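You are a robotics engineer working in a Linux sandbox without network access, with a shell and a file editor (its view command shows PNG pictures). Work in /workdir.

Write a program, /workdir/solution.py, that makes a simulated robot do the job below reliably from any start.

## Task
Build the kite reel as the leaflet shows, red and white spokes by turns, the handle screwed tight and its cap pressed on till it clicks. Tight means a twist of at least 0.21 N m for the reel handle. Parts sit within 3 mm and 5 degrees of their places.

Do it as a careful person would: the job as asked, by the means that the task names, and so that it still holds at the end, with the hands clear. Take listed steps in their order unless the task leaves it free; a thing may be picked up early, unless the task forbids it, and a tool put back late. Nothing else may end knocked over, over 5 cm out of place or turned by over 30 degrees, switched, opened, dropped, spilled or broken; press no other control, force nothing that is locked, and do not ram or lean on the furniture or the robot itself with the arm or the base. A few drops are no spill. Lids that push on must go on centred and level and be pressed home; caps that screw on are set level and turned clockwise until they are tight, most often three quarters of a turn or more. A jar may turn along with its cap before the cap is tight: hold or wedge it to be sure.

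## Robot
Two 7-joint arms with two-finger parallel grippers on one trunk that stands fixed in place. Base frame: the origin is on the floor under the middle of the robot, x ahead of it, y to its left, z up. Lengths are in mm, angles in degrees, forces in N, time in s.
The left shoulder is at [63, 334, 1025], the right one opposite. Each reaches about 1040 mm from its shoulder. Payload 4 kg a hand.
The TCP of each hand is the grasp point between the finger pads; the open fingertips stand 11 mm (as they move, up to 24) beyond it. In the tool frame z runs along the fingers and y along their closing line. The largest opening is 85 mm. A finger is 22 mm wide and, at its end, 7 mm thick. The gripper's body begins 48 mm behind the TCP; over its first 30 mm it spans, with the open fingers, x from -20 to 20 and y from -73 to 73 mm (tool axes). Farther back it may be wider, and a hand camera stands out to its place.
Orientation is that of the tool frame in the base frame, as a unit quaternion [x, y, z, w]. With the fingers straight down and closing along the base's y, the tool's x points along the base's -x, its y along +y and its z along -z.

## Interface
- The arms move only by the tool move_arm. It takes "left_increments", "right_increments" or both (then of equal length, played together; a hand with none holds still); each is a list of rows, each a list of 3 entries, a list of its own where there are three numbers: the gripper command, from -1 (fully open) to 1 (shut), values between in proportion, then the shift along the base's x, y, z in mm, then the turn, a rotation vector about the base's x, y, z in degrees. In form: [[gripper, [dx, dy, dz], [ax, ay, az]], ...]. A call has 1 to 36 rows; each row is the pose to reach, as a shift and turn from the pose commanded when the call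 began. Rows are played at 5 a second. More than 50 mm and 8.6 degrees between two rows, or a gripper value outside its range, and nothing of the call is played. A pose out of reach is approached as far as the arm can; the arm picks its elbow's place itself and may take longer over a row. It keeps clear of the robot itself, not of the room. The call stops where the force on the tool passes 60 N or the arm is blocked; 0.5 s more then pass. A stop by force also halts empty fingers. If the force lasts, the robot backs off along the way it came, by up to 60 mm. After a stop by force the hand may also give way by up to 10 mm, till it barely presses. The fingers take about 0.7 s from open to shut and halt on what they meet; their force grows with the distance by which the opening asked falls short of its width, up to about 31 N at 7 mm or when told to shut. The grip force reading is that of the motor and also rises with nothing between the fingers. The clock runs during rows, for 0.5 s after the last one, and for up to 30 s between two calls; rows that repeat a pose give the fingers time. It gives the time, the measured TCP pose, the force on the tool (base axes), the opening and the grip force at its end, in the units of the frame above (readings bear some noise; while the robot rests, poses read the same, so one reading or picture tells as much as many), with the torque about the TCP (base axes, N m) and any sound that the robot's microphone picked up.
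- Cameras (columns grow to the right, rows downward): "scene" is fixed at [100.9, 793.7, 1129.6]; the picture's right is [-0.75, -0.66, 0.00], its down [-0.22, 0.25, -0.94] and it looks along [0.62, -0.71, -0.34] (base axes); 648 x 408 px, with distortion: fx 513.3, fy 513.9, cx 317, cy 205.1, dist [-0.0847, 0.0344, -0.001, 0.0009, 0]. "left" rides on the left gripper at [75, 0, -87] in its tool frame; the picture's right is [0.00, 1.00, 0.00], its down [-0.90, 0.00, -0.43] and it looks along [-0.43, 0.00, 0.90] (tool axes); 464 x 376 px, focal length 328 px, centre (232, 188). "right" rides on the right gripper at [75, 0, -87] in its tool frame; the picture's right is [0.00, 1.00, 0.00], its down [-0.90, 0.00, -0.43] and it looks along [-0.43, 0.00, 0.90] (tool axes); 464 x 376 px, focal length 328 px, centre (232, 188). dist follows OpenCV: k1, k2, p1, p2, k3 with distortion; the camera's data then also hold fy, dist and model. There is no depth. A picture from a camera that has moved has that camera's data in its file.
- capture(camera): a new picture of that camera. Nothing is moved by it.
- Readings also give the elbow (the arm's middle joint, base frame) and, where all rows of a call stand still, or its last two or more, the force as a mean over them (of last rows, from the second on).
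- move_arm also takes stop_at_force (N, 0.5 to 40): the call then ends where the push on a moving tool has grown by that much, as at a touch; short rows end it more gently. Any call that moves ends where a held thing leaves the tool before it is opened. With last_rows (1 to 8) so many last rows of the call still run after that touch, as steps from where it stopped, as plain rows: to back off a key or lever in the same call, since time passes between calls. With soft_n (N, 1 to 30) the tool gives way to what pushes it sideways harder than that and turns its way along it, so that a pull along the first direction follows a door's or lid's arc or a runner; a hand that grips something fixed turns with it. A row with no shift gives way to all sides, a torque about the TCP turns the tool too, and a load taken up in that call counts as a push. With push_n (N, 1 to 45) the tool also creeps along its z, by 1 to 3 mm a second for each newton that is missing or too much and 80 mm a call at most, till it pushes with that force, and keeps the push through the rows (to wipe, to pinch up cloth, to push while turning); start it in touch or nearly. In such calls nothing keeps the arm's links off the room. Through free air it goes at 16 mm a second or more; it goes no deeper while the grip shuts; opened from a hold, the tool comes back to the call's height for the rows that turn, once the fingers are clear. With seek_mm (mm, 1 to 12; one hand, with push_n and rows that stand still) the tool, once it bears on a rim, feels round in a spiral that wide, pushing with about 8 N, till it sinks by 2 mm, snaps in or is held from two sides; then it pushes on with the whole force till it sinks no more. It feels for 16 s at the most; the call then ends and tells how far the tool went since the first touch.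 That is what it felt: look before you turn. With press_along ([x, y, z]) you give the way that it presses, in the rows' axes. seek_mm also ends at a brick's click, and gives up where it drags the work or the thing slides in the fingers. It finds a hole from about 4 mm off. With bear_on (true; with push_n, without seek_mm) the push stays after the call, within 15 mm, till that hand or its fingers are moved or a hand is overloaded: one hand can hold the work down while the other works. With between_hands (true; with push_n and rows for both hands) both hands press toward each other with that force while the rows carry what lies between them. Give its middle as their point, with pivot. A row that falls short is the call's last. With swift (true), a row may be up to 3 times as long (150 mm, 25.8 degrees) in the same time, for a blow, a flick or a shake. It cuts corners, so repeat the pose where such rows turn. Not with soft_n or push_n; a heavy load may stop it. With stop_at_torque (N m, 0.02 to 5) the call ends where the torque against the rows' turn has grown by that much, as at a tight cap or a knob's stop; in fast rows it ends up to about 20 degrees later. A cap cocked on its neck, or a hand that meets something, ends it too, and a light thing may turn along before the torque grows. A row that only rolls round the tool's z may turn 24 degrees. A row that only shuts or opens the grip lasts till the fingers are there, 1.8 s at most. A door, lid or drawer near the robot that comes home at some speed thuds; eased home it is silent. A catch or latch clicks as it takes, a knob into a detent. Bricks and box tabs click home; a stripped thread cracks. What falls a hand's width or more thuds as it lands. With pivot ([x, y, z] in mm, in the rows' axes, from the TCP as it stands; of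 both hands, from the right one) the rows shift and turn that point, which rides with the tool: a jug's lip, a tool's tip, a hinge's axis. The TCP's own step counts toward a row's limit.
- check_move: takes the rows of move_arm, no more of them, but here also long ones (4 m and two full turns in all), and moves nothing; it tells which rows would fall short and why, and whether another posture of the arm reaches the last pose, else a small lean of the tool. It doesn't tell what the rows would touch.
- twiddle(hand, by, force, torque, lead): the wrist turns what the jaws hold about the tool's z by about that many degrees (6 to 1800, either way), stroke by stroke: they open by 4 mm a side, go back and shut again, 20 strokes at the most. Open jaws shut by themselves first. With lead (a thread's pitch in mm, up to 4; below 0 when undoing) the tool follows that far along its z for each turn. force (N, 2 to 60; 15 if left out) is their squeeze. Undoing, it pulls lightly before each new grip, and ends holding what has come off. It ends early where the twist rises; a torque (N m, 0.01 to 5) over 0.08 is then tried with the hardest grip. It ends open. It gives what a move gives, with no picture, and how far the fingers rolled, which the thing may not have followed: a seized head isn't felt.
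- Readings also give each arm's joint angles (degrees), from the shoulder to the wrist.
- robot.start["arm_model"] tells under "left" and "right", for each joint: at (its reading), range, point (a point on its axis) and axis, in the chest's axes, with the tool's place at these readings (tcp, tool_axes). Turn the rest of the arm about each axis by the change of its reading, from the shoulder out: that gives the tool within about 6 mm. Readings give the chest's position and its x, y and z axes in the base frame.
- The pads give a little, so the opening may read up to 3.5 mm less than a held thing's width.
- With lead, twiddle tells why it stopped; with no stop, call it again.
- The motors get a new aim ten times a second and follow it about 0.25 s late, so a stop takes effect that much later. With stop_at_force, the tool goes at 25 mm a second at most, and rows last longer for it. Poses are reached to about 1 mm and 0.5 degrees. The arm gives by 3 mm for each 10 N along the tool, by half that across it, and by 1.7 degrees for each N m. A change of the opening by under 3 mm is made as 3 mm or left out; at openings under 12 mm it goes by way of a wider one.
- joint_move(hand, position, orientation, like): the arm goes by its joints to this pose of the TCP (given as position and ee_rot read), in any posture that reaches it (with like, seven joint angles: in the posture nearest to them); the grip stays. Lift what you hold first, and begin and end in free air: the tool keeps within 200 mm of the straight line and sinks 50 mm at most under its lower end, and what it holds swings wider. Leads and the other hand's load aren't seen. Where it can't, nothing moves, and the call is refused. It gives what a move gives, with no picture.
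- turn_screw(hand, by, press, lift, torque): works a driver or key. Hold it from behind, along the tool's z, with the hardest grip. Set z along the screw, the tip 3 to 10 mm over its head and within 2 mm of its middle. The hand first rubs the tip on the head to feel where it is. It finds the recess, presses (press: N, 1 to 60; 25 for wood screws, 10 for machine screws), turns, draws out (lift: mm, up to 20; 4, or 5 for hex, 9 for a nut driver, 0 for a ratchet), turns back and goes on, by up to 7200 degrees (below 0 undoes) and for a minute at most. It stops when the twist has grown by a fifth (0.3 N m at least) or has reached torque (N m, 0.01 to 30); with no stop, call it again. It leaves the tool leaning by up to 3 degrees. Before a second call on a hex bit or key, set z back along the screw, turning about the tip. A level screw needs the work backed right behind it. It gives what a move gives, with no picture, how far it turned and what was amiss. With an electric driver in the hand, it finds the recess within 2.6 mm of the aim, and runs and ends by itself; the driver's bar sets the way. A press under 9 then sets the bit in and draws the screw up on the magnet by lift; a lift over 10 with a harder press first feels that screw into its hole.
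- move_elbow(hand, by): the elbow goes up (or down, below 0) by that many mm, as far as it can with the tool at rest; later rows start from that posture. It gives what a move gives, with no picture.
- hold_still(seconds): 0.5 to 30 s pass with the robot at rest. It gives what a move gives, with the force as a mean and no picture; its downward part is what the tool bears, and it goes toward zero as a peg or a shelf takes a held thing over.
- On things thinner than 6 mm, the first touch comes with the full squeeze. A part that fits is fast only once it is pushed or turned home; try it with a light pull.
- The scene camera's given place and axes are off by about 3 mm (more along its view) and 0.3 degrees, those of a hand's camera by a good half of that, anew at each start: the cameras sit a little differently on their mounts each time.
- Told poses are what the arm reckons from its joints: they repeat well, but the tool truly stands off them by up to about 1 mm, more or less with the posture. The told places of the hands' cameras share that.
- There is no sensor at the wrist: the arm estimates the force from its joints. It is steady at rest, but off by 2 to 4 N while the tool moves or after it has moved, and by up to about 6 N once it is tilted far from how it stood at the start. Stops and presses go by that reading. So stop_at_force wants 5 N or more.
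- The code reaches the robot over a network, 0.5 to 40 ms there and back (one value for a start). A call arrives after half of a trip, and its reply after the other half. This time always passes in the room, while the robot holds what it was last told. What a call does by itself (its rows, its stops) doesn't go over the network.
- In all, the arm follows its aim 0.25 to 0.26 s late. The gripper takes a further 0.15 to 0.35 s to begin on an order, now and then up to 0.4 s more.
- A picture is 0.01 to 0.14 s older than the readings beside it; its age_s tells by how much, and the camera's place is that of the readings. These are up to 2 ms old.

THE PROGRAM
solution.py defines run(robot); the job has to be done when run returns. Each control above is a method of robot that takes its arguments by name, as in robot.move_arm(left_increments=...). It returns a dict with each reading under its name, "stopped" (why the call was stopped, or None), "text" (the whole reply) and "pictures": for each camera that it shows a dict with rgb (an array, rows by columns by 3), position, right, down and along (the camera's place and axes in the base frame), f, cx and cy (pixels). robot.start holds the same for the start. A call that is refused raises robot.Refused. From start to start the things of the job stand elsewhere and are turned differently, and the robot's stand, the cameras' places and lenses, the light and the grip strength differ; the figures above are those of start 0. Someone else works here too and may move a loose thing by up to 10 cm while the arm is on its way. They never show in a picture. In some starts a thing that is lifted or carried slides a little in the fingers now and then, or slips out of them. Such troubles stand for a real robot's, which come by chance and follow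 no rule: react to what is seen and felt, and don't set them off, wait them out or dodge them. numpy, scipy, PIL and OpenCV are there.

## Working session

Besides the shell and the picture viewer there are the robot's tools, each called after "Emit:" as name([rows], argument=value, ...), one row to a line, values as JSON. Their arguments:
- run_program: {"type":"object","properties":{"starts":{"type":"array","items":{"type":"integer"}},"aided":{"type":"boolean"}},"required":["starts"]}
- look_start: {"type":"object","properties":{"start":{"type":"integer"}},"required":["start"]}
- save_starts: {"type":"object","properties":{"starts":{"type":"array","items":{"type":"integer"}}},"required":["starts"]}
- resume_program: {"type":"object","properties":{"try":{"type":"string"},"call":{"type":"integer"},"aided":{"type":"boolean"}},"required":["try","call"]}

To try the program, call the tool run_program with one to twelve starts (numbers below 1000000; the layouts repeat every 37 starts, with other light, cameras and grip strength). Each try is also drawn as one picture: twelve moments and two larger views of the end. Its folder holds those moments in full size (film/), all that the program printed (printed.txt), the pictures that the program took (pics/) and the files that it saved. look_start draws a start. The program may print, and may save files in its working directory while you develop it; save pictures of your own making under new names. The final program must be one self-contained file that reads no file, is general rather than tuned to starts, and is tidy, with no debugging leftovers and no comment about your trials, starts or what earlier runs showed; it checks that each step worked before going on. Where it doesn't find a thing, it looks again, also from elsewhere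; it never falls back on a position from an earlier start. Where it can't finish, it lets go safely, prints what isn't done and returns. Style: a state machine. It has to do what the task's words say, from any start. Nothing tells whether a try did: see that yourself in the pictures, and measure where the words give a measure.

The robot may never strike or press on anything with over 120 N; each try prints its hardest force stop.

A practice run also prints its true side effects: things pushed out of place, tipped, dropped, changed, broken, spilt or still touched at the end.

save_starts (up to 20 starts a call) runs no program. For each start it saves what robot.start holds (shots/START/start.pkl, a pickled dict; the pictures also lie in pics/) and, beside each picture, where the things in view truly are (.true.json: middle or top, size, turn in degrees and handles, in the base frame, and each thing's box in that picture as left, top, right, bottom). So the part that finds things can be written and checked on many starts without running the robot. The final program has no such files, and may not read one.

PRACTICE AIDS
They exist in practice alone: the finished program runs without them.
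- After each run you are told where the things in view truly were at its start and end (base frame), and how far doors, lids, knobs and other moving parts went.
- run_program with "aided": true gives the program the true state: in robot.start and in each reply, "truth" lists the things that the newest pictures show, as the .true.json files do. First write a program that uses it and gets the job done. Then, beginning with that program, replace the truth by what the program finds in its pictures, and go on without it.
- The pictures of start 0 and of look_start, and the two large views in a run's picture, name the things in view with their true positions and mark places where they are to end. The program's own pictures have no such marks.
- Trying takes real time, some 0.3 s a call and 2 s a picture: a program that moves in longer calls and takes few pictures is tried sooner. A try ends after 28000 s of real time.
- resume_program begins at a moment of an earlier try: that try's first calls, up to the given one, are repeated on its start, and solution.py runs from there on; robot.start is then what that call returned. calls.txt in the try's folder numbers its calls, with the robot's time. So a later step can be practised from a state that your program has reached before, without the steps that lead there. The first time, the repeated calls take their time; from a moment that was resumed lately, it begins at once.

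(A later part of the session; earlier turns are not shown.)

```bash
cd /workdir && cat src/p2.py src/p3.py
```

```text
# ---------------------------------------------------------------- pictures

def lookup(image, pixels):
    """The image's values at these (column, row) places, which come as a 2-D array."""
    pixels = pixels.astype(np.float32)
    return cv2.remap(image, pixels[..., 0], pixels[..., 1], cv2.INTER_LINEAR,
                     borderMode=cv2.BORDER_REPLICATE)


class View:
    """A picture from a hand's camera, with where the camera and the fingers stood."""

    RAY_STEPS = np.concatenate([np.geomspace(0.8, 20, 12), np.arange(25, 170, 5.0)])

    def __init__(self, picture, side, tool, gap, mount_error):
        axes = np.array([picture[key] for key in ('right', 'down', 'along')], float).T
        self.told = Pose(picture['position'], Rotation.from_matrix(axes).as_matrix())
        self.camera = self.told * mount_error
        self.side, self.tool, self.gap = side, tool, gap
        self.focal = picture['f']
        self.centre = np.array([picture['cx'], picture['cy']]) - 0.5
        self.rgb = cv2.GaussianBlur(np.asarray(picture['rgb'], np.float32), (0, 0), 0.8)
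        self.limit = np.array(self.rgb.shape[1::-1]) - 1
        light = cv2.GaussianBlur(self.rgb.mean(2), (0, 0), 3)[..., None] + 25
        self.slopes = [cv2.Sobel(self.rgb, cv2.CV_32F, dx, 1 - dx) / (8 * light) for dx in (1, 0)]

    def project(self, points, camera=None):
        local = (camera or self.camera).into(points)
        return self.centre + self.focal * local[..., :2] / np.maximum(local[..., 2:], 1.0)

    def scale(self, point):
        """Millimetres per pixel at this point."""
        return max(self.camera.into(point)[2], 30.0) / self.focal

    def frames(self, pixels, margin=3):
        return ((pixels > margin) & (pixels < self.limit - margin)).all(-1)

    def past_fingers(self, points):
        """Which points lie in the picture and are not hidden by the fingers."""
        seen = self.frames(self.project(points))
        start, run = self.tool.into(points), (self.camera.p - points) @ self.tool.R
        for (low, high), side in itertools.product(hand_boxes(self.gap)[:3], (1, -1)):
            mirror = np.array([1, side, 1])
            ends = (np.array([low, high])[:, None] - start * mirror) / (run * mirror + 1e-9)
            seen &= np.maximum(ends.min(0).max(1), 0.0) > np.minimum(ends.max(0).min(1), 1.0)
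        return seen

    def past_things(self, points, things):
        """Which points are not hidden by these things."""
        seen = np.ones(len(points), bool)
        towards = unit(self.camera.p - points)
        for thing in things:
            offset = thing.middle - points
            aside = (offset ** 2).sum(1) - (offset * towards).sum(1) ** 2
            near = seen & (aside < thing.shape.size ** 2)
            if near.any():
                rays = points[near, None] + towards[near, None] * self.RAY_STEPS[:, None]
                seen[near] = ~thing.shape.contains(thing.pose.into(rays)).any(1)
        return seen

    def sees(self, points, things):
        seen = self.past_fingers(points)
        seen[seen] = self.past_things(points[seen], things)
        return seen

    def outline(self, thing, others=(), spacing=4.0, holes=True, whole=False):
        """The thing's visible edges (whole: all that it does not hide itself): points in its
        own frame, normals in the picture, and the edges' numbers."""
        points, tangents, edges = thing.shape.outline(
            thing.pose.into(self.camera.p), spacing * self.scale(thing.middle), holes)
        seen = (self.past_things if whole else self.sees)(thing.pose.out(points), [thing, *others])
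        points, tangents = points[seen], tangents[seen]
        along = unit(self.project(thing.pose.out(points + 0.1 * tangents))
                     - self.project(thing.pose.out(points)))
        return points, along[:, ::-1] * [1, -1], edges[seen]

    def edge_peaks(self, pixels, normals, reach):
        """Offsets along each normal, and the strength of the edge that peaks at each."""
        steps = np.arange(-reach - 0.5, reach + 0.6, 0.5)
        track = pixels[:, None] + steps[:, None] * normals[:, None]
        by_column, by_row = (lookup(slope, track) for slope in self.slopes)
        nx, ny = normals[:, 0, None, None], normals[:, 1, None, None]
        across = np.linalg.norm(by_column * nx + by_row * ny, axis=-1)
        along = np.linalg.norm(by_column * ny - by_row * nx, axis=-1)
        smooth = cv2.GaussianBlur(across, (5, 1), 1.0)
        before, here, after = smooth[:, :-2], smooth[:, 1:-1], smooth[:, 2:]
        peak = (here > before) & (here >= after)
        offsets = steps[1:-1] + peak * 0.25 * (after - before) / np.maximum(
            2 * here - before - after, 1e-9)
        return offsets, peak * edge_strength(across, along)[:, 1:-1]

    def open_pixels(self):
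        """Which pixels show something other than the fingers."""
        columns, rows = np.meshgrid(np.arange(self.limit[0] + 1), np.arange(self.limit[1] + 1))
        rays = (np.stack([columns, rows], -1)[::2, ::2] - self.centre) / self.focal
        far = self.camera.out(300 * np.dstack([rays, np.ones(rays.shape[:2])]))
        seen = self.past_fingers(far.reshape(-1, 3)).reshape(rays.shape[:2])
        return seen[rows // 2, columns // 2]

    def edge_maps(self, slack):
        """For each of eight directions, the strongest edge within slack pixels of each pixel."""
        maps = []
        for angle in np.arange(8) * np.pi / 8:
            across, along = (np.linalg.norm(self.slopes[0] * np.cos(a) + self.slopes[1] * np.sin(a),
                                            axis=-1) for a in (angle, angle + np.pi / 2))
            maps.append(self.widen(edge_strength(across, along), slack, 0.3))
        return np.array(maps)

    def widen(self, image, slack, unseen):
        image = cv2.dilate(image.astype(np.float32), np.ones((2 * slack + 1,) * 2, np.uint8))
        return np.where(self.open_pixels, image, np.float32(unseen))

    def cells(self, points):
        """Row and column of the pixel nearest to each point."""
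        pixels = np.clip(self.project(points) + 0.5, 0, self.limit).astype(int)
        return pixels[..., 1], pixels[..., 0]


def likeness(rgb, paint):
    """From 0 to 1: how well these colours go with the paint."""
    def above(value, low, high):
        return np.clip((value - low) / (high - low), 0, 1)

    logs = np.log(rgb + 8)
    red, yellow, light = logs[..., 0] - logs[..., 1], logs[..., 1] - logs[..., 2], rgb.mean(-1)
    grey = above(np.abs(red), 0.35, 0.15) * above(np.abs(yellow), 0.42, 0.25)
    warm = above(red, -0.05, 0.05) * above(yellow, 0.1, 0.25)
    if paint == 'blue':
        return above(yellow, 0.0, -0.15)
    if paint == 'red':
        return above(red - np.maximum(yellow, 0), 0.05, 0.3) * above(red, 0.25, 0.4)
    if paint == 'white':
        return np.maximum(grey, 0.4 * warm) * above(light, 15, 40)
    if paint == 'steel':
        return np.maximum(grey, 0.3)
    if paint == 'seal':
        return grey * above(light, 190, 150)
    if paint == 'dark':
        return above(light, 110, 60)
    if paint == 'brass':
        return np.maximum.reduce([warm * above(yellow - red, 0.4, 0.7), above(light, 185, 210),
                                  0.3 * warm])
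    if paint == 'brown':
        return above(red, 0.3, 0.48) * above(red - yellow, 0.5, 0.25) * above(light, 140, 105)
    return warm * above(red - yellow, 0.4, 0.1) * above(light, 12, 30)


def edge_strength(across, along):
    """From 0 to 1: how surely these slopes across and along a line show an edge on it."""
    slope = np.maximum(across - 1.5 * along, 0) ** 2
    return slope / (slope + 0.04 ** 2)


def fit_edges(views, thing, others, place, spread, reach=4.0, holes=True):
    """The parameters x that lay the thing's outline on the edges in the views. place(x, view)
    gives the poses of the thing and of the camera; spread is how far x may stray from 0."""
    spread = np.asarray(spread, float)
    x = np.zeros(len(spread))
    for width in (reach / 2, max(reach / 4, 1.0), 0.7):
        slopes, offsets, strengths = [], [], []
        for view in views:
            pose, camera = place(x, view)
            points, normals, _ = view.outline(Thing(thing.shape, pose), others, holes=holes)
            if len(points) < 8:
                continue
            pixels = view.project(pose.out(points), camera)
            nudged = [place(x + 0.01 * step, view) for step in np.eye(len(x))]
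            slopes.append(np.stack([((view.project(p.out(points), c) - pixels) * normals).sum(1)
                                    for p, c in nudged], 1) / 0.01)
            offset, strength = view.edge_peaks(pixels, normals, reach)
            offsets.append(offset)
            strengths.append(strength)
        if not slopes:
            break
        slopes, offsets, strengths = map(np.concatenate, (slopes, offsets, strengths))
        step = np.zeros(len(x))
        for _ in range(8):
            misses = offsets - (slopes @ step)[:, None]
            votes = strengths * np.exp(-0.5 * (misses / width) ** 2)
            votes /= votes.sum(1, keepdims=True) + 0.3
            weighted = slopes.T * votes.sum(1) / 2
            step = np.linalg.solve(weighted @ slopes + np.diag(spread ** -2),
                                   slopes.T @ (votes * offsets).sum(1) / 2 - x / spread ** 2)
        x += step
    return x


def nudge(pose, x, about):
    """The pose shifted by x[:3] and turned by x[3:] about one of its own points."""
    return pose.turned(turn(x[3:6]), pose.out(about)).moved(x[:3])


def fit_pose(views, thing, others, spread, reach=4.0, holes=True):
    """The pose near the thing's own that fits the views best."""
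    def place(x, view):
        return nudge(thing.pose, x, thing.shape.middle), view.camera

    return place(fit_edges(views, thing, others, place, spread, reach, holes), views[0])[0]


def judge(views, thing, others):
    """From 0 to 1: how well the views bear out that the thing is where it is said to be."""
    shape = thing.shape
    edges, cores, colours = [np.zeros(12)], [np.zeros(4)], {}
    for view in views:
        points, normals, _ = view.outline(thing, others, holes=False)
        if len(points) == 0:
            continue
        edges.append(view.edge_peaks(view.project(thing.pose.out(points)), normals, 1.5)[1].max(1))
        cores.append(edges[-1][np.hypot(points[:, 0], points[:, 1]) < 25])
        towards = unit(thing.pose.into(view.camera.p) - shape.skin)
        seen = (shape.skin_normals * towards).sum(1) > 0.35
        seen[seen] = view.sees(thing.skin[seen], [thing, *others])
        for paint in set(shape.skin_paints[seen]):
            cells = view.cells(thing.skin[seen & (shape.skin_paints == paint)])
            colours.setdefault(paint, []).extend(likeness(view.rgb[cells], paint))
    if not colours:
        return 0.0
    colour = np.average([np.log(np.mean(c) + 0.1) for c in colours.values()],
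                        weights=[min(len(c), 30) for c in colours.values()])
    edge = 0.7 * np.concatenate(edges).mean() + 0.3 * np.concatenate(cores).mean()
    return float(edge * np.exp(colour))


def sweep(view, shape, attitudes, step, level, middle=None, radius=np.inf):
    """Scores and poses of the places in the view that look most like the shape resting on this
    level in one of these attitudes."""
    middle = view.camera.p if middle is None else middle
    span = np.arange(-min(radius, 330), min(radius, 330), step)
    grid = np.stack(np.meshgrid(middle[0] + span, middle[1] + span, [level]), -1).reshape(-1, 3)
    grid = grid[view.open_pixels[view.cells(grid + UP * 10)]
                | view.open_pixels[view.cells(grid + UP * shape.height)]]
    if len(grid) == 0:
        return []
    slack = max(1, int(0.5 * step / view.scale(grid.mean(0)) + 0.3))
    edge_maps = view.edge_maps(slack)
    paint_maps = {paint: view.widen(likeness(view.rgb, paint), slack, 0.45)
                  for paint in set(shape.skin_paints)}
    found = []
    for attitude in attitudes:
        rest = resting_pose(shape, attitude, np.zeros(3))
        skin = rest.out(shape.skin)
        upper = (shape.skin_normals @ attitude[2] > 0.7) & (skin[:, 2] > 3)
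        places, colour = grid, np.ones(len(grid))
        for paint in sorted(set(shape.skin_paints[upper])):
            points = skin[upper & (shape.skin_paints == paint)]
            points = points[np.linspace(0, len(points) - 1, 7).astype(int)]
            match = paint_maps[paint][view.cells(places[:, None] + points)].mean(1)
            keep = match > 0.48
            places, colour = places[keep], (colour * match)[keep]
        tiles = np.floor(places[:, :2] / 70) @ [1, 1000]
        for tile in np.unique(tiles):
            inside = places[tiles == tile]
            model = Thing(shape, rest.moved(inside.mean(0)))
            points, normals, _ = view.outline(model, spacing=5.0, holes=False, whole=True)
            directions = np.round(np.arctan2(normals[:, 1], normals[:, 0]) * 8 / np.pi).astype(int)
            cells = view.cells(inside[:, None] + rest.out(points))
            scores = edge_maps[(directions % 8, *cells)].mean(1) * colour[tiles == tile] ** 0.5
            for _ in range(2):
                best = inside[scores.argmax()]
                found.append((scores.max(), rest.moved(best)))
                scores = scores * (np.linalg.norm(inside - best, axis=1) > 20)
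    return found


def resting_pose(shape, attitude, spot):
    """The shape in this attitude with its middle above the spot and its lowest point at it."""
    upright = attitude[2, 2]
    lowest = (shape.corners[:, 1] * upright
              - shape.corners[:, 0] * np.sqrt(max(1 - upright ** 2, 0))).min()
    return Pose(spot - attitude @ shape.middle * [1, 1, 0] - UP * lowest, attitude)


def fit_spin(views, thing, others):
    """The disc's pose, turned by up to 30 degrees so that its holes lie on those in the views."""
    radius, height = thing.shape.holes
    spins = np.arange(-30, 30, 1.0)
    centres = ring(SPOKE_CIRCLE, height, np.radians(spins[:, None] + np.arange(0, 360, 60)))
    rim = ring(radius, 0.0, np.arange(10) * np.pi / 5)
    points = thing.pose.out(centres[:, :, None] + rim)
    scores = np.zeros(len(spins))
    for view in views:
        pixels = view.project(points)
        normals = unit(pixels - view.project(thing.pose.out(centres))[:, :, None])
        strengths = view.edge_peaks(pixels.reshape(-1, 2), normals.reshape(-1, 2), 1.5)[1].max(1)
        strengths[~view.sees(points.reshape(-1, 3), others)] = 0.15
        scores += strengths.reshape(len(spins), -1).mean(1)
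    return thing.pose * Pose([0, 0, 0], turn([0, 0, spins[scores.argmax()]]))


# ---------------------------------------------------------------- what is where

class Fault(Exception):
    """A step went wrong in a way that another try may mend."""


def level_attitude(R):
    """The attitude nearest to R that has its axis straight up or straight down."""
    return turn_onto(R[:, 2], UP * np.sign(R[2, 2])) @ R


def lying_attitude(yaw):
    return turn([0, 0, yaw]) @ turn([0, 90, 0])


class Bench:
    """The parts, and the board and the table that they lie on."""

    SURE = 0.42
    LIKELY = 0.3
    BOARD_HALF = np.array([170, 430])
    BOARD_THICKNESS = 9.0
    RACK_MIDDLE, RACK_HALF, RACK_HEIGHT = np.array([-35, 255]), np.array([20, 144]), 10.0

    def __init__(self):
        shapes = [BASE, DISC, *[RED_SPOKE] * 3, *[WHITE_SPOKE] * 3,
                  BEARING, CAP, HANDLE, HUB, COLLAR]
        self.things = [Thing(shape) for shape in shapes]
        self.base, self.disc = self.things[:2]
        self.board_top = 744.0
        self.board = None

    def one(self, shape):
        return next(thing for thing in self.things if thing.shape is shape)

    def known(self, *but):
        return [thing for thing in self.things if thing.pose is not None and thing not in but]

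    def fitted(self):
        return [thing for thing in self.things if thing.seat is not None]

    def obstacles(self, *but):
        return np.concatenate([thing.skin for thing in self.known(*but)] + [np.zeros((1, 3))])

    def set_reel(self, pose):
        self.base.pose = pose
        for thing in self.fitted():
            thing.pose = pose * thing.seat

    def beyond_board(self, points):
        """How far the points lie outside the board's outline; below 0 inside."""
        return (np.abs(self.board.into(points)[..., :2]) - self.BOARD_HALF).max(-1)

    def beyond_rack(self, points):
        local = self.board.into(points)[..., :2]
        return (np.abs(local - self.RACK_MIDDLE) - self.RACK_HALF).max(-1)

    def ground(self, points, margin=3.0):
        """The height of the table, the board or the rack under the points."""
        return (self.board_top - self.BOARD_THICKNESS * (self.beyond_board(points) > margin)
                + self.RACK_HEIGHT * (self.beyond_rack(points) < margin))

    def place_board(self):
        """Takes the board's place from the spokes in its rack, and its height from the base."""
        spokes = np.array([thing.pose.p for thing in self.known()
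                           if thing.shape in (RED_SPOKE, WHITE_SPOKE) and thing.lean < 15])
        if len(spokes) < 3 or self.base.pose is None:
            raise Fault('the rack of spokes or the disc with the axle was not found')
        slope = np.polyfit(spokes[:, 1], spokes[:, 0], 1)[0]
        ends = spokes[[spokes[:, 1].argmin(), spokes[:, 1].argmax()]]
        rack = Pose(ends.mean(0), turn([0, 0, -np.degrees(np.arctan(slope))]))
        self.board = rack * Pose([*-self.RACK_MIDDLE, 0])
        if abs(self.base.pose.p[2] - self.board_top) > 7:
            self.board_top = self.base.pose.p[2]

    def settle(self, thing):
        """Sets a thing that rests level, or nearly so, exactly on what bears it."""
        shape, pose = thing.shape, thing.pose
        levels = [self.board_top - self.BOARD_THICKNESS, self.board_top]
        beyond = self.beyond_board(thing.middle)
        if abs(beyond) > shape.radius + 4 or shape in (BASE, DISC):
            levels = [levels[int(beyond < 0)]]
        if abs(thing.lean - 90) < 5:
            attitude = turn_onto(pose.axis, pose.axis * [1, 1, 0]) @ pose.R
        elif min(thing.lean, 180 - thing.lean) < (5 if shape.height > 30 else 11):
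            attitude = level_attitude(pose.R)
        else:
            return
        rests = [resting_pose(shape, attitude, np.array([*thing.middle[:2], level]))
                 for level in levels]
        misses = [abs(rest.out(shape.middle)[2] - thing.middle[2]) for rest in rests]
        if min(misses) < 6:
            thing.pose = rests[int(np.argmin(misses))]

    def refine(self, thing, pose, views, first):
        """The score and pose of the best fit to the views, starting from a pose seen in one."""
        shape, others = thing.shape, self.known(thing)
        model = Thing(shape, pose)
        lying = abs(model.lean - 90) < 45
        lean = 8.0 if lying else 0.3 if shape.holes else 2.0
        model.pose = fit_pose([first], model, others, [4, 4, 1, lean, lean, lean], 5, False)
        ray = unit(first.camera.p - model.middle)
        starts = [(model.pose.moved(ray * rise / ray[2]), lean) for rise in (3, -6)]
        if self.board is not None and abs(self.beyond_board(model.middle)) < shape.size + 5:
            local = self.board.into(model.middle)[:2]
            side = int((np.abs(local) - self.BOARD_HALF).argmax())
            edge = np.cross(UP, self.board.R[:, side] * np.sign(local[side]))
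            if not shape.holes and (lying or shape.height < 30):
                slope = turn(edge * (12 if lying else 22))
                starts.append((model.pose.turned(slope, model.middle), 6.0))
        fits = []
        for model.pose, lean in starts:
            model.pose = fit_pose(views, model, others, [4, 4, 3, lean, lean, lean], 5, False)
            if not any(model.overlaps(other) for other in others if other.seat is None):
                fits.append((judge(views, model, others), model.pose))
        return max(fits, key=lambda fit: fit[0], default=(0.0, pose))

    def attitudes(self, shape, usual):
        """The attitudes in which a part usually rests, or those of one that has fallen."""
        if shape.holes:
            return [np.eye(3)] if usual else []
        if usual != (shape is HANDLE):
            return [np.eye(3)]
        period = 180 if shape.two_way else 360
        step = 7.5 if shape.height > 30 else 15
        lying = [lying_attitude(yaw) for yaw in np.arange(0, period, step)]
        return lying + [OVER] * (shape is CAP)

    def find(self, things, views, usual=True, sure=SURE):
        """Looks for these things, all of one shape, in the views and notes those it finds."""
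        shape = things[0].shape
        attitudes = self.attitudes(shape, usual)
        step = 4.0 if len(attitudes) > 1 else 2.0
        places = [(self.board_top - 3, None, np.inf)]
        if self.board is not None and self.base.pose is not None and shape is not BASE:
            deck = self.disc if self.disc.seat else self.base
            places.append((deck.pose.p[2] + deck.shape.holes[1], deck.middle, 85))
        hits = sorted(((score, pose, view) for view in views for place in places
                       for score, pose in sweep(view, shape, attitudes, step, *place)),
                      key=lambda hit: -hit[0])
        tried, fits = [], []
        for _, pose, view in hits:
            model = Thing(shape, pose)
            if any(model.overlaps(other) for other in self.known(*things) + tried):
                continue
            tried.append(model)
            same_hand = [other for other in views if other.side == view.side]
            fits.append((*self.refine(things[0], pose, same_hand, view), same_hand))
            if len(tried) > len(things) + 3:
                break
        missing = list(things)
        for score, pose, same_hand in sorted(fits, key=lambda fit: -fit[0]):
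            model = Thing(shape, pose)
            taken = any(model.overlaps(thing) for thing in things if thing not in missing)
            if missing and score > sure and not taken:
                thing = missing.pop(0)
                thing.pose, thing.views = pose, same_hand
                if shape.holes:
                    thing.pose = fit_spin(same_hand, thing, self.known(thing))
                if self.board is not None:
                    self.settle(thing)
        return not missing

    def find_discs(self, views):
        """The two discs look alike: each is the one whose middle fits it better."""
        for thing, rival in ((self.base, DISC), (self.disc, BASE)):
            if thing.pose is None and self.find([thing], views):
                swapped = thing.pose.moved(UP * (thing.shape.holes[1] - rival.holes[1]))
                if judge(thing.views, Thing(rival, swapped), []) > judge(thing.views, thing, []):
                    thing.pose = None

    def follow(self, thing, view, reach=8.0):
        """Updates a loose thing from a new view; tells whether it is about where it was."""
        others = self.known(thing)
        model = Thing(thing.shape, thing.pose)
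        level = min(model.lean, 180 - model.lean) < 1
        lean, spin = (0.1, 1.0) if level else (2.0, 8.0)
        for span in (reach, 3.0):
            model.pose = fit_pose([view], model, others, [5, 5, 0.3, lean, lean, spin], span)
        if judge([view], model, others) < self.LIKELY:
            return False
        stayed = flat_distance(model.middle, thing.middle) < 5
        thing.views = [old for old in thing.views if stayed and old.side == view.side][-3:] + [view]
        if not level and len(thing.views) > 1:
            model.pose = fit_pose(thing.views, model, others, [2, 2, 2, 4, 4, 4], 3.0)
            self.settle(model)
            model.pose = fit_pose([view], model, others, [2, 2, 0.1, 0.1, 0.1, 2], 3.0)
        thing.pose = model.pose
        return True

    def follow_reel(self, view, reach=8.0):
        """Updates the reel from its upper disc; tells whether it is about where it was."""
        deck = self.disc if self.disc.seat else self.base
        model, others = Thing(deck.shape, deck.pose), self.known(deck)
        model.pose = fit_pose([view], model, others, [6, 6, 0.5, 0.05, 0.05, 0.1], reach, False)
        spun = fit_spin([view], model, others)
        spin = turn_of(spun.R @ model.pose.R.T)[2]
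        model.pose = fit_pose([view], Thing(deck.shape, spun), others, [2, 2, 0.7, 0.05, 0.05, 2], 3)
        if judge([view], model, others) < self.SURE:
            return False
        reel = model.pose * deck.seat.inverse() if deck.seat else model.pose
        self.set_reel(Pose(reel.p, level_attitude(reel.R)))
        if abs(spin) > 8 and deck is self.base:
            self.count_holes(view)
        return True

    def count_holes(self, view):
        """After the base has turned: which of its holes is the first?"""
        poses = [self.base.pose * Pose([0, 0, 0], turn([0, 0, 60 * step])) for step in range(6)]
        scores = []
        for pose in poses:
            self.set_reel(pose)
            scores.append(sum(judge([view], thing, self.known(thing)) for thing in self.fitted()
                              if thing.shape is not HUB))
        self.set_reel(poses[int(np.argmax(scores))])

    def free_spots(self, thing, radius):
        """Places on the board, and how much room a thing of this radius has at each."""
        xs, ys = (np.arange(-half + 32, half - 31, 12.0) for half in self.BOARD_HALF)
        spots = self.board.out(np.stack(np.meshgrid(xs, ys, [0]), -1).reshape(-1, 3))
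        spots[:, 2] = self.board_top
        room = self.beyond_rack(spots)
        for other in self.known(thing):
            if other.middle[2] - other.shape.size < self.board_top + 100:
                apart = np.linalg.norm(spots[:, None, :2] - other.skin[::3, :2], axis=-1)
                room = np.minimum(room, apart.min(1))
        return spots, room - radius
```

```bash
cd /workdir && cat src/p4.py devhook.py build.sh last.sh
```

```text
# ---------------------------------------------------------------- the arms

class Arm:
    """One arm with its hand, its camera and what it holds."""

    UPPER_ARM, FOREARM, HAND = 421.0, 314.0, 310.0
    OPEN = 85.3

    def __init__(self, robot, side):
        self.robot, self.side = robot, side
        start = robot.start
        chest = Pose(start['chest position'], np.array(start['chest axes']).T)
        self.shoulder = chest.out(start['arm_model'][side]['point'][1])
        self.mount_error = Pose([0, 0, 0])
        self.command = -1.0
        self.load = self.hold = None
        self.note(start)

    def note(self, reply):
        def reading(name):
            return np.array(reply[f'{self.side}_{name}'], float)

        self.pose = Pose(reading('position'), Rotation.from_quat(reading('ee_rot')).as_matrix())
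        self.gap, self.joints = float(reading('finger_gap')), reading('joint angles')
        self.force, self.torque = reading('ft_force'), reading('wrist_torque')
        self.stopped, self.text = reply['stopped'] or '', reply['text']
        if self.load is not None:
            thing = self.load
            thing.pose = self.pose * self.hold
            if 'left the tool' in self.stopped or self.gap < thing.shape.width / 2:
                self.load, thing.last_seen, thing.pose = None, thing.middle, None
                raise Fault(f'the {thing.shape.name} slipped out of the {self.side} hand')

    def take(self, thing):
        self.load, self.hold = thing, self.pose.inverse() * thing.pose

    def azimuth(self, point):
        return bearing_of(point - self.shoulder)

    def posture(self, pose):
        """Joint angles for the pose with the elbow up, and the strain that it takes: 0 when
        it is easy, infinite when it is out of reach."""
        wrist = pose.p - self.HAND * pose.axis - self.shoulder
        span = np.linalg.norm(wrist)
        a, b, c = self.UPPER_ARM, self.FOREARM, np.clip(span, 200, 734)
        pitch = angle_between(UP, wrist) - np.degrees(np.arccos((a * a + c * c - b * b) / (2 * a * c)))
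        elbow = 180 - np.degrees(np.arccos((a * a + b * b - c * c) / (2 * a * b)))
        forearm = turn([0, 0, bearing_of(wrist)]) @ turn([0, pitch + elbow, 0])
        hand = forearm.T @ pose.R @ turn([0, 0, 180])
        swivel = wrap(bearing_of(hand[:, 2]), 180)
        hand = turn([0, 0, -swivel]) @ hand
        bend = np.degrees(np.arctan2(hand[0, 2], hand[2, 2]))
        roll = bearing_of((turn([0, -bend, 0]) @ hand)[:, 0])
        joints = np.array([-bearing_of(wrist), pitch, 0, elbow, swivel, bend, roll])
        if not 270 < span < 727 or abs(bend) > 110 or abs(roll) > 150:
            return joints, np.inf
        return joints, (0.15 * max(span - 680, 0) + 0.02 * abs(roll) + 0.1 * max(abs(roll) - 110, 0)
                        + 0.02 * abs(swivel) + 0.2 * max(12 - abs(bend), 0))

    def strain(self, *poses):
        return max(self.posture(pose)[1] for pose in poses)

    def route(self, goal, step):
        """Poses in a straight line to the goal; the wrist rolls the way that its range allows."""
        start = self.pose
        roll = turn_of(start.R.T @ turn_onto(goal.axis, start.axis) @ goal.R)[2]
        if angle_between(start.axis, goal.axis) > 45 or abs(roll) > 45:
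            roll = self.posture(goal)[0][6] - self.joints[6]
        swing = turn_of(goal.R @ turn([0, 0, -roll]) @ start.R.T)

        def attitude(share):
            return turn(swing * share) @ start.R @ turn([0, 0, roll * share])

        pace = max(np.linalg.norm(turn_of(attitude(s + 0.01) @ attitude(s).T)) for s in (0, 0.5, 1))
        count = int(max(np.linalg.norm(goal.p - start.p) / step, pace * 100 / 7.5)) + 1
        return [Pose(start.p + (goal.p - start.p) * share, attitude(share))
                for share in np.arange(1, count + 1) / count]

    def rows(self, poses):
        return [[self.command, (pose.p - self.pose.p).tolist(),
                 turn_of(pose.R @ self.pose.R.T).tolist()] for pose in poses]

    def send(self, rows, **options):
        self.note(self.robot.move_arm(**{f'{self.side}_increments': rows}, **options))

    def reaches(self, poses):
        rows = self.rows(poses[::-1][::len(poses) // 30 + 1][::-1])
        return 'short' not in self.robot.check_move(**{f'{self.side}_increments': rows})['text']

    def play(self, poses):
        """Goes through the poses, which are a row apart, in free air."""
        calls = np.array_split(np.arange(len(poses)), len(poses) // 22 + 1)
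        for call in calls:
            rows = self.rows([poses[i] for i in call])
            self.send(rows + rows[-1:])
            self.check_arrival(poses[call[-1]])

    def check_arrival(self, goal):
        if (self.stopped or np.linalg.norm(self.pose.p - goal.p) > 8
                or np.linalg.norm(turn_of(self.pose.R @ goal.R.T)) > 5):
            raise Fault(f'the {self.side} arm did not get to {goal.p.round()} {self.stopped}')

    def go(self, goal, step=40.0):
        self.play(self.route(goal, step))

    def swing_to(self, goal):
        """Goes to the goal by the joints, into the posture with the elbow up."""
        self.note(self.robot.joint_move(
            hand=self.side, position=goal.p.tolist(), like=self.posture(goal)[0].tolist(),
            orientation=Rotation.from_matrix(goal.R).as_quat().tolist()))
        self.check_arrival(goal)

    def aim(self, goal, within=0.35):
        """Corrects what a move has missed sideways."""
        for _ in range(4):
            if (flat_distance(self.pose.p, goal.p) < within and abs(self.pose.p[2] - goal.p[2]) < 2
                    and np.linalg.norm(turn_of(self.pose.R @ goal.R.T)) < within):
                break
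            self.go(goal, 10.0)

    def feel_to(self, goal, force=10.0, step=5.0):
        """Moves to the goal, but stops at a touch. Tells whether it touched."""
        poses = self.route(goal, step)
        for call in np.array_split(np.arange(len(poses)), len(poses) // 36 + 1):
            self.send(self.rows([poses[i] for i in call]), stop_at_force=force)
            if self.stopped:
                return True
        self.check_arrival(goal)
        return False

    def rise(self, height):
        self.go(self.pose.moved(UP * height), 20.0)

    def stay(self, count=2, **options):
        self.send([[self.command, [0, 0, 0], [0, 0, 0]]] * count, **options)

    def open_to(self, gap):
        self.load = None
        self.command = 1 - 2 * min(gap, self.OPEN) / self.OPEN
        self.stay()

    def shut(self):
        self.command = 1.0
        self.stay()

    def roll(self, angle, pace=22.0):
        """Rolls the hand about its own axis; above 0 is clockwise when it points down."""
        count = int(abs(angle) / pace) + 1
        self.send([[self.command, [0, 0, 0], (self.pose.axis * angle * (i + 1) / count).tolist()]
                   for i in range(count)])

    def look(self):
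        picture = self.robot.capture(camera=self.side)['pictures'][self.side]
        return View(picture, self.side, self.pose, self.gap, self.mount_error)

    def measure_hold(self, view):
        """Updates how the load sits in the fingers, if it has slid."""
        thing = self.load
        pivot = self.hold.into(UP * 12)

        def place(x, _):
            return self.pose * nudge(self.hold, x, pivot), view.camera

        x = fit_edges([view], thing, [], place, [2.5, 0.3, 2.5, 0.3, 4.0, 1.0], 8.0)
        slid = Thing(thing.shape, place(x, view)[0])
        slid.pose = fit_pose([view], slid, [], [0.3] * 3 + [0.5] * 3, 3.0)
        self.hold_fit = (x, judge([view], thing, []), judge([view], slid, []))
        shift = np.linalg.norm(view.project(slid.skin) - view.project(thing.skin), axis=1).mean()
        if shift > 2.0 and judge([view], slid, []) > judge([view], thing, []):
            thing.pose = slid.pose
            self.take(thing)


# ---------------------------------------------------------------- planning

class Planner:
    """Chooses grips and ways that are in reach and clear of the parts."""

    def __init__(self, bench):
        self.bench = bench

    def headroom(self, tool, gap):
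        """How far the fingertips, and the rest of the hand, are above the ground."""
        boxes = hand_boxes(gap)
        corners = np.array([[np.where(pick, high, low) * [1, side, 1] for side in (1, -1)
                             for pick in itertools.product((0, 1), repeat=3)]
                            for low, high in boxes])
        corners = tool.out(corners)
        above = (corners[..., 2] - self.bench.ground(corners)).min(1)
        return above[0], above[1:].min()

    def room(self, tool, gap, obstacles):
        """How far the hand is from the nearest obstacle."""
        near = obstacles[np.linalg.norm(obstacles - tool.p + 130 * tool.axis, axis=1) < 230]
        return box_distances(tool.into(near), hand_boxes(gap)).min(initial=50.0)

    def grip_on(self, shape, pose, yaw, tilt, gap):
        """The hand's pose in the part's frame, as deep as the ground lets it go, or None."""
        axes = tool_axes(yaw, tilt)
        floor = shape.holes[1] if shape.holes else -np.inf
        for depth in np.arange(shape.grip_depth, finger_length(shape.width) - 0.9, 0.5):
            grip = Pose(UP * shape.grip_height - depth * axes[:, 2], axes)
            tips = grip.out([[x, 0, finger_length(shape.width)] for x in (-11, 11)])
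            room = [self.headroom(pose * grip, opening) for opening in (shape.width, gap)]
            if min(room[0][1], room[1][1]) < -5:
                break
            if tips[:, 2].min() > floor + 1 and (np.min(room, 0) > [0.9, 4]).all():
                return grip
        return None

    def picks(self, arm, thing, tilt):
        """(cost, the thing's pose, grip, opening) for each way to take it with this tilt."""
        shape, obstacles = thing.shape, self.bench.obstacles(thing)
        lying = abs(thing.lean - 90) < 45
        poses = [thing.pose]
        if shape.two_way:
            poses.append(thing.pose * Pose(UP * shape.height, OVER))
        for pose in poses:
            first = bearing_of(pose.R.T @ -UP) if lying else 0.0
            for yaw in first + np.arange(0, 360, 180 if lying else 15):
                tool = pose * Pose(UP * shape.grip_height, tool_axes(yaw, tilt))
                if tool.axis[2] > -0.65 or arm.strain(tool) == np.inf:
                    continue
                for spare in (24, 13):
                    gap = shape.width + spare
                    grip = self.grip_on(shape, pose, yaw, tilt, gap)
                    if grip is None:
                        continue
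                    tool = pose * grip
                    room = self.room(tool, gap, obstacles)
                    cost = (arm.strain(tool, tool.moved(UP * 70)) - min(room, 14) - spare / 4
                            + 1.5 * grip.into(UP * shape.grip_height)[2])
                    if room > 3 and cost < np.inf:
                        yield cost, pose, grip, gap

    def placing(self, arm, thing, hold, goal, spins, lift):
        """(cost, pose of the hand) for the best of these spins with which a thing that is held
        this way is brought to the goal from above."""
        obstacles, gap = self.bench.obstacles(thing), thing.shape.width + 12
        best = (np.inf, None)
        for spin in spins:
            tool = goal * Pose([0, 0, 0], turn([0, 0, spin])) * hold.inverse()
            strain = arm.strain(tool, tool.moved(UP * lift))
            if strain - 14 >= best[0]:
                continue
            tips, body = self.headroom(tool, gap)
            room = min(self.room(tool, gap, obstacles), body)
            if tips > -2 and room > -1 and strain - min(room, 14) < best[0]:
                best = (strain - min(room, 14), tool)
        return best

    def plan(self, arm, thing, tilts, goals, spins, lift):
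        """The cheapest (pose of the thing, grip, opening, goal) for taking the thing to one of
        the goals, which come with costs of their own; None if there is no way."""
        best = (np.inf, None)
        for tilt in tilts:
            ways = sorted(self.picks(arm, thing, tilt), key=lambda way: way[0])
            for (cost, pose, grip, gap), (extra, goal) in itertools.product(ways[:2], goals):
                cost += extra + 0.3 * abs(tilt - tilts[0])
                if cost - 14 < best[0]:
                    cost += self.placing(arm, thing, grip.inverse(), goal, spins, lift)[0]
                    if cost < best[0]:
                        best = (cost, (pose, grip, gap, goal))
        return best[1]

    def is_clear(self, arm, tool, obstacles):
        margin = 22.0 if arm.load is None else 6.0 if arm.load.shape is BASE else 12.0
        if min(*self.headroom(tool, arm.gap), self.room(tool, arm.gap, obstacles)) < margin:
            return False
        if arm.load is None:
            return True
        load = Thing(arm.load.shape, tool * arm.hold)
        skin = load.skin
        return min(load.distances(obstacles).min(),
                   (skin[:, 2] - self.bench.ground(skin)).min()) > margin

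    def way(self, arm, goal):
        """Poses, a row apart, that lead over everything to the goal or to a clear place above
        it: first up, then across, then down."""
        obstacles = self.bench.obstacles(arm.load)
        line = [arm.pose] + arm.route(goal, 20.0)
        heights = []
        for pose in line:
            lift = 0.0
            while lift < 300 and not self.is_clear(arm, pose.moved(UP * lift), obstacles):
                lift += 8.0
            heights.append(pose.p[2] + lift)
        padded = np.pad(heights, 1, 'edge')
        tops = np.max([padded[:-2], padded[1:-1], padded[2:]], 0)
        tops = np.minimum(np.maximum.accumulate(tops), np.maximum.accumulate(tops[::-1])[::-1])
        for i in range(1, len(tops)):
            tops[i] = max(tops[i], tops[i - 1] - 32)
            tops[-1 - i] = max(tops[-1 - i], tops[-i] - 32)
        across = [Pose([*pose.p[:2], top], pose.R) for pose, top in zip(line, tops)]
        up, down = tops[0] - arm.pose.p[2], heights[-1] - tops[-1]
        return ([arm.pose.moved(UP * z) for z in np.linspace(0, up, int(up / 20) + 2)[1:-1]] + across
                + [across[-1].moved(UP * z) for z in np.linspace(0, down, int(-down / 20) + 2)[1:]])


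# ======== development logging (not part of the final program)
import pickle as _pk, time as _tm, traceback as _tb
np.set_printoptions(precision=1,suppress=True,linewidth=220)
_SH={'reel disc with axle':BASE,'reel hub':HUB,'drilled reel disc':DISC,'ball bearing':BEARING,'brass collar':COLLAR,'red spoke':RED_SPOKE,'white spoke':WHITE_SPOKE,'reel handle':HANDLE,'handle cap':CAP}
_S=dict(truth=[],calls=0,clock=0,views=[],job=None)
class _R:
    def __init__(s,r): s.r=r; s.start=r.start; s.Refused=r.Refused
    def __getattr__(s,n):
        f=getattr(s.r,n)
        def g(**k):
            _S['calls']+=1
            r=f(**k)
            if r.get('truth'): _S['truth']=r['truth']
            _S['clock']=r.get('clock',_S['clock'])
            t=r['text']
            if 'heard' in t: print('      #%d'%_S['calls'],[l for l in t.split('\n') if 'heard' in l])
            if r.get('stopped') and 'as much as was asked' not in r['stopped']: print('      #%d'%_S['calls'],r['stopped'][:150])
            if n=='check_move' and 'short' in t: print('      #%d'%_S['calls'],t[:200])
            if n=='joint_move' and _S['calls']>14: print('      #%d joint_move'%_S['calls'])
            return r
        return g
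def _err(t):
    L=[x for x in _S['truth'] if _SH.get(x['name']) is t.shape]
    if t.pose is None: return 'lost'
    if not L: return t.middle
    x=min(L,key=lambda x:np.linalg.norm(np.array(x['centre'])-t.middle))
    return 'err%s lean %.1f/%s'%(t.middle-x['centre'],t.lean,x['tilt'])+(' spin %.1f'%wrap(bearing_of(t.pose.R[:,0])-x['yaw'],60) if t.shape.holes else '')
def _wrap(cls,name,after=None,before=None):
    f=getattr(cls,name)
    def g(s,*a,**k):
        if before: print('   #%d'%_S['calls'],name,before(s,*a,**k))
        r=f(s,*a,**k)
        if after:
            m=after(s,r,*a,**k)
            if m is not None: print('   #%d'%_S['calls'],name,m)
        return r
    setattr(cls,name,g)
def _look(s,v):
    j=_S['job']
    _S['views'].append(dict(n=_S['calls'],side=s.side,tool=(s.pose.p,s.pose.R),gap=s.gap,mount=(s.mount_error.p,s.mount_error.R),truth=_S['truth'],load=s.load and j.bench.things.index(s.load),
        things=[None if t.pose is None else (t.pose.p,t.pose.R) for t in j.bench.things],seats=[t.seat is not None for t in j.bench.things],board=j.bench.board and (j.bench.board.p,j.bench.board.R)))
_wrap(Arm,'look',_look)
_wrap(Job,'calibrate',lambda s,r,arm,d:(arm.side,np.round(s.calibration,2).tolist(),_err(d)))
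_wrap(Job,'study',lambda s,r,t:'%s %s'%(t.shape.name,_err(t)) if t.shape in (CAP,HANDLE,HUB) or t.lean>3 else None)
_wrap(Job,'pick',lambda s,r,arm,t,*a:'%s %s at %s tilt %.0f J7 %.0f gap %.1f hold %s %s'%(arm.side,t.shape.name,arm.pose.p,angle_between(arm.pose.axis,-UP),arm.joints[6],arm.gap,arm.hold.p,_err(t)))
_wrap(Arm,'measure_hold',lambda s,r,v:'x %s judge %.2f -> %.2f hold %s %s'%(*s.hold_fit,s.hold.p,_err(s.load)))
_wrap(Job,'watch_reel',lambda s,r,v:'%s %.1f %s'%(s.bench.base.pose.p,bearing_of(s.bench.base.pose.R[:,0]),_err(s.bench.base)))
_wrap(Job,'insert',lambda s,r,*a,**k:'depth %.1f F %s'%(s.depth,s.left.force))
_wrap(Job,'put_down',lambda s,r,arm,g,*a:'%s %s'%(arm.pose.p,g.p))
_wrap(Job,'seat_miss',lambda s,r,t,*a:'%s %.2f %s'%(t.shape.name,*s.seen))
_wrap(Job,'handle_height',lambda s,r:'%.1f %.1f '%r+str([(x['yaw'],x['centre']) for x in _S['truth'] if x['name'] in('reel handle','reel disc with axle')]))
_wrap(Job,'locate',lambda s,r,t:None,None)
_wrap(Job,'spot',lambda s,r,t,v:'%s %s'%(t.shape.name,_err(t)))
_wrap(Arm,'roll',lambda s,r,a,**k:'%.2f'%s.torque[2] if a==8 else None)
def run(robot):
    j=_S['job']=Job(_R(robot)); t0=_tm.time()
    for n,f in list(j.steps.items()):
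        def g(n=n,f=f):
            print('== %s #%d t=%.0f real=%.0f'%(n,_S['calls'],_S['clock'],_tm.time()-t0))
            _pk.dump(_S['views'],open('views.pkl','wb'))
            return f()
        j.steps[n]=g
    try: j.run()
    except Exception: print(_tb.format_exc())
    print('end #%d t=%.0f real=%.0f'%(_S['calls'],_S['clock'],_tm.time()-t0))
    _pk.dump(_S['views'],open('views.pkl','wb'))
cd /workdir; if [ "$1" = final ]; then cat src/p[0-9].py > solution.py; else cat src/p[0-9].py devhook.py > solution.py; fi; python3 -c "exec(open('solution.py').read())"
D=$(ls -d /workdir/runs/* | tail -1); echo $D; cat $D/printed.txt | cut -c1-${1:-330}
```

```bash
cd /workdir && sed -n 1,330p src/p5.py
```

```text
# ---------------------------------------------------------------- the job

AXLE_TIP = 137.0
SEATS = {HUB: 15.0, DISC: 80.0, BEARING: 103.0, COLLAR: 112.0, HANDLE: 124.0, CAP: 214.0}
THREAD_LENGTH = 6.0
ANY_SPIN = np.arange(0, 360, 15)
HOLE_SPINS = np.arange(0, 360, 60)
UPRIGHT_TILTS = (0, 12, -12, 25, -25)


class Job:
    """The state machine. A state does its step, checks it and names the next state."""

    TRIES = 7

    def __init__(self, robot):
        self.bench = Bench()
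        self.planner = Planner(self.bench)
        self.left, self.right = Arm(robot, 'left'), Arm(robot, 'right')
        self.steps = {
            'survey': self.survey,
            'disc with axle': self.bring_base,
            'hub': lambda: self.fit_on_axle(HUB, drop=9.0),
            **{f'red spoke {n + 1}': functools.partial(self.fit_spoke, RED_SPOKE, 2 * n)
               for n in range(3)},
            **{f'white spoke {n + 1}': functools.partial(self.fit_spoke, WHITE_SPOKE, 2 * n + 1)
               for n in range(3)},
            'drilled disc': lambda: self.fit_on_axle(DISC),
            'ball bearing': lambda: self.fit_on_axle(BEARING, drop=2.0),
            'brass collar': lambda: self.fit_on_axle(COLLAR),
            'handle set on': self.set_handle_on,
            'handle run down': self.run_handle_down,
            'handle tight': self.tighten_handle,
            'cap': self.press_cap_on,
            'last look': self.check_reel}

    def run(self):
        states = list(self.steps)
        state, faults = states[0], dict.fromkeys(states, 0)
        while state != 'done':
            try:
                if faults[state]:
                    self.recover()
                following = self.steps[state]()
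                state = following or (states + ['done'])[states.index(state) + 1]
            except (Fault, self.left.robot.Refused) as fault:
                print(f'{state}: {fault}')
                faults[state] += 1
                if faults[state] >= self.TRIES:
                    print('not done:', ', '.join(states[states.index(state):]))
                    break
        else:
            print('the kite reel is built')
        self.finish()

    # ---- moving about

    def other(self, arm):
        return self.right if arm is self.left else self.left

    def parking(self, arm):
        return Pose(arm.shoulder + [380, np.sign(arm.shoulder[1]) * 170, 10], tool_axes(0))

    def park(self, arm):
        if flat_distance(arm.pose.p, self.parking(arm).p) > 20:
            self.travel(arm, self.parking(arm), alone=False)

    def travel(self, arm, goal, alone=True):
        """Takes the hand over everything to the goal, or as low above it as is clear."""
        if alone and abs(goal.p[1] - self.other(arm).pose.p[1]) < 400:
            self.park(self.other(arm))
        poses = self.planner.way(arm, goal)
        turning = np.linalg.norm(turn_of(goal.R @ arm.pose.R.T)) > 60
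        if not (turning or abs(arm.joints[4]) > 80) or arm.reaches(poses):
            arm.play(poses)
            return
        arm.go(self.airy(arm, arm.pose, arm.pose.R), 20.0)
        arm.swing_to(self.airy(arm, goal, goal.R))
        arm.play(self.planner.way(arm, goal))

    def airy(self, arm, pose, R):
        """A pose in reach, high above the parts, over or short of the given one."""
        high = Pose([*pose.p[:2], self.bench.board_top + 290], R)
        inward = -heading(arm.azimuth(pose.p))
        options = [high.moved(inward * back) for back in (0, 40, 80, 120)]
        return next((option for option in options if arm.strain(option) < np.inf), options[-1])

    def view_of(self, arm, point, yaw, tilt, distance):
        """The hand's pose from which its camera has the point a little above the middle."""
        axes = tool_axes(yaw, tilt)
        return Pose(point - axes @ np.array([75 - 0.33 * distance, 0, distance - 87]), axes)

    def look_from_two_sides(self, point, arm=None):
        arms = [arm] if arm else sorted((self.left, self.right),
                                        key=lambda arm: flat_distance(arm.shoulder, point))
        for arm in arms:
            facing = arm.azimuth(point)
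            for tilt in (20, 35):
                poses = [self.view_of(arm, point, facing, tilt, 250).turned(
                    turn(heading(facing) * swing), point) for swing in (-22, 22)]
                if arm.strain(*poses) < np.inf and arm.load is None:
                    self.travel(arm, poses[0])
                    arm.open_to(arm.OPEN)
                    views = [arm.look()]
                    self.travel(arm, poses[1])
                    return views + [arm.look()]
        return []

    def look_over_table(self, shift=(0, 0)):
        views = []
        for arm, ys in ((self.right, (-420, -230, -40)), (self.left, (160, 360, 560))):
            if arm.load is not None:
                continue
            poses = [Pose([565 + shift[0], y + shift[1], self.bench.board_top + 276], tool_axes(0, 25))
                     for y in ys]
            poses = [pose for pose in poses if arm.strain(pose) < np.inf]
            if self.bench.board is None:
                arm.swing_to(poses[0])
            else:
                self.travel(arm, poses[0])
            arm.open_to(arm.OPEN)
            for pose in poses:
                arm.go(pose)
                views.append(arm.look())
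            arm.go(self.parking(arm))
        return views

    # ---- finding things

    def survey(self):
        bench, views = self.bench, []
        bench.board = None
        for arm in (self.left, self.right):
            arm.swing_to(self.parking(arm))
        for shift in ((0, 0), (90, 95)):
            views += self.look_over_table(shift)
            bench.find_discs(views)
            for shape in (RED_SPOKE, WHITE_SPOKE):
                bench.find([thing for thing in bench.things if thing.shape is shape], views)
            if len(bench.known()) >= 8:
                break
        bench.place_board()
        for thing in bench.known():
            bench.settle(thing)
        for shape in (BEARING, CAP, HANDLE, HUB, COLLAR):
            things = [bench.one(shape)]
            bench.find(things, views) or bench.find(things, views, usual=False)
        for arm, disc in ((self.right, bench.disc), (self.left, bench.base)):
            self.locate(disc)
            self.calibrate(arm, disc)
        for view in views:
            view.camera = view.told * getattr(self, view.side).mount_error
        for thing in bench.known(bench.base, bench.disc):
            thing.pose = fit_pose(thing.views, thing, bench.known(thing), [4, 4, 1, 0.3, 0.3, 1], 5)
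        bench.place_board()
        for thing in bench.known():
            bench.settle(thing)

    def calibrate(self, arm, disc):
        """Finds how the camera sits on the hand, from views of a disc with the wrist rolled."""
        facing = arm.azimuth(disc.middle)
        options = [tool_axes(facing, tilt) for tilt in (0, 10, 20, 30)]
        options = [Pose(disc.pose.p - 225 * axes[:, 2], axes) for axes in options]
        above = min(options, key=lambda pose: arm.strain(pose) + 0.1 * angle_between(pose.axis, -UP))
        self.travel(arm, above * Pose([0, 0, 0], turn([0, 0, -100])))
        views = [arm.look()]
        for _ in range(2):
            arm.roll(100)
            arm.stay()
            views.append(arm.look())
        others, level = self.bench.known(disc), Pose([*disc.pose.p[:2], self.bench.board_top], disc.pose.R)

        def place(x, view):
            return nudge(level, x[6:], np.zeros(3)), view.told * Pose(x[:3], turn(x[3:6]))

        x = fit_edges(views, disc, others, place, [3, 3, 3, 0.3, 0.3, 0.2, 5, 5, 0.1, 0.1, 0.1, 2], 9.0)
        mount_error, model = Pose(x[:3], turn(x[3:6])), Thing(disc.shape, place(x, views[0])[0])
        for view in views:
            view.camera = view.told * mount_error
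        if min(judge([view], model, others) for view in views) < self.bench.SURE:
            disc.last_seen, disc.pose = disc.middle, None
            raise Fault(f'the {disc.shape.name} was not where it had been seen')
        arm.mount_error, disc.pose = mount_error, model.pose
        self.calibration = x

    def lose(self, thing):
        thing.last_seen, thing.pose = thing.middle, None

    def spot(self, thing, views):
        if thing.shape.holes:
            self.bench.find_discs(views)
        elif not self.bench.find([thing], views):
            self.bench.find([thing], views, usual=False)
        return thing.pose is not None

    def locate(self, thing):
        """Makes sure that a loose thing's place is known: looks near where it was last seen,
        then all over the table."""
        if thing.pose is not None:
            return
        if thing.last_seen is not None:
            near = np.array([*thing.last_seen[:2], self.bench.board_top + 20])
            if self.spot(thing, self.look_from_two_sides(near)):
                return
        for shift in ((0, 0), (90, 95), (110, -60)):
            if self.spot(thing, self.look_over_table(shift)):
                return
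        raise Fault(f'the {thing.shape.name} was not found')

    def study(self, thing):
        """Measures height and slope of a thing that does not simply stand on the board."""
        bench = self.bench
        inside = bench.beyond_board(thing.middle) < -min(thing.shape.size + 5, 40)
        if inside and thing.lean < 5 and abs(thing.pose.p[2] - bench.board_top) < 3:
            return
        views = self.look_from_two_sides(thing.middle)
        if views:
            score, pose = bench.refine(thing, thing.pose, views, views[0])
            if score < bench.SURE:
                self.lose(thing)
                if not self.spot(thing, views):
                    raise Fault(f'the {thing.shape.name} was not where it had been seen')
            else:
                thing.pose, thing.views = pose, views
                bench.settle(thing)

    def watch_reel(self, view):
        """Updates the reel's place from the view, where it may have been moved to."""
        bench = self.bench
        if bench.follow_reel(view):
            return
        deck = bench.disc if bench.disc.seat else bench.base
        before = bench.base.pose
        hits = sweep(view, deck.shape, [np.eye(3)], 2.5, deck.pose.p[2], deck.middle, 130)
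        for _, pose in sorted(hits, key=lambda hit: -hit[0])[:3]:
            bench.set_reel(before.moved((pose.p - deck.pose.p) * [1, 1, 0]))
            if bench.follow_reel(view):
                if deck is bench.base:
                    bench.count_holes(view)
                raise Fault('the reel has been moved')
            bench.set_reel(before)
        raise Fault('the reel is not to be seen')

    def look_at_reel(self):
        arm, bench = self.left, self.bench
        top = max(thing.skin[:, 2].max() for thing in [bench.base, *bench.fitted()])
        axes = tool_axes(arm.azimuth(bench.base.middle), 8)
        pose = Pose([*bench.base.pose.p[:2], top + 50], axes).moved(-25 * axes[:, 0] * [1, 1, 0])
        self.travel(arm, pose)
        view = arm.look()
        self.watch_reel(view)
        return view

    # ---- taking and putting

    def pick(self, arm, thing, pose, grip, gap):
        """Takes the thing, which is looked at again from above and between the fingers."""
        bench, shape = self.bench, thing.shape
        thing.pose = pose
        if arm.gap < gap - 2 or arm.gap > gap + 4:
            arm.open_to(gap)
        self.travel(arm, (pose * grip).moved(UP * 30))
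        view = arm.look()
        if not bench.follow(thing, view):
            self.lose(thing)
            self.spot(thing, [view])
            raise Fault(f'the {shape.name} was not where it had been seen')
        if flat_distance(thing.pose.p, pose.p) > 9:
            raise Fault(f'the {shape.name} has moved')
        grasp = thing.pose * grip
        arm.go(Pose([*grasp.p[:2], arm.pose.p[2]], grasp.R))
        if arm.feel_to(grasp, force=9.0):
            if arm.pose.p[2] > grasp.p[2] + 2:
                raise Fault(f'the fingers met something above the {shape.name}')
            arm.rise(2.5)
        view = arm.look()
        found = bench.follow(thing, view, reach=6.0)
        miss = arm.pose.into((thing.pose * grip).p)
        if not found or abs(miss[0]) > 3.5 or abs(miss[1]) > 5:
            raise Fault(f'the {shape.name} is not between the fingers')
        if np.abs(miss[:2]).max() > 1.2:
            arm.go(Pose([*(thing.pose * grip).p[:2], arm.pose.p[2]], arm.pose.R))
        arm.shut()
        if abs(arm.gap - shape.width) > 3:
            raise Fault(f'the fingers did not close on the {shape.name}')
        hold = arm.pose.inverse() * thing.pose
        held_at = hold.out(UP * shape.grip_height)
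        hold = hold.turned(turn_onto(hold.axis, hold.axis * [1, 0, 1]), held_at)
        thing.pose = arm.pose * hold.moved(held_at * [0, -1, 0])
        arm.take(thing)

    def let_go(self, arm):
        arm.open_to(arm.load.shape.width + 14)

    def hand_pose(self, arm, goal, spins, lift):
        tool = self.planner.placing(arm, arm.load, arm.hold, goal, spins, lift)[1]
        if tool is None:
            raise Fault(f'no way to bring the {arm.load.shape.name} to its place')
        return tool

    def put_down(self, arm, goal, spins=ANY_SPIN):
        thing = arm.load
        self.travel(arm, self.hand_pose(arm, goal, spins, 30))
        arm.measure_hold(arm.look())
        tool = self.hand_pose(arm, goal, spins, 30)
        self.travel(arm, tool)
        if not arm.feel_to(tool.moved(UP * 4)):
            arm.feel_to(tool.moved(UP * -9), force=7.0, step=1.5)
        miss = arm.pose.p[2] - tool.p[2]
        if miss > 10:
            raise Fault(f'the {thing.shape.name} met something on its way down')
        self.let_go(arm)
        thing.views = []
        self.bench.settle(thing)

    def free_goals(self, thing, attitude, reach=610.0, near=None):
        """A few (cost, pose) of free places for the thing, well in reach of the left hand."""
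        shape = thing.shape
        lying = abs(attitude[2, 2]) < 0.5
        spots, room = self.bench.free_spots(thing, shape.size if lying else shape.radius)
        near = thing.middle if near is None else near
        wanted = 15 if shape.holes else 55
        far = np.linalg.norm(spots[:, :2] - self.left.shoulder[:2], axis=1) - reach
        costs = (0.6 * np.maximum(wanted - room, 0) + 0.25 * np.maximum(far, 0)
                 + 0.03 * np.linalg.norm(spots[:, :2] - near[:2], axis=1))
        costs[(room < 6) | (far > 75)] = np.inf
        goals = []
        while len(goals) < 4 and costs.min() < np.inf:
```

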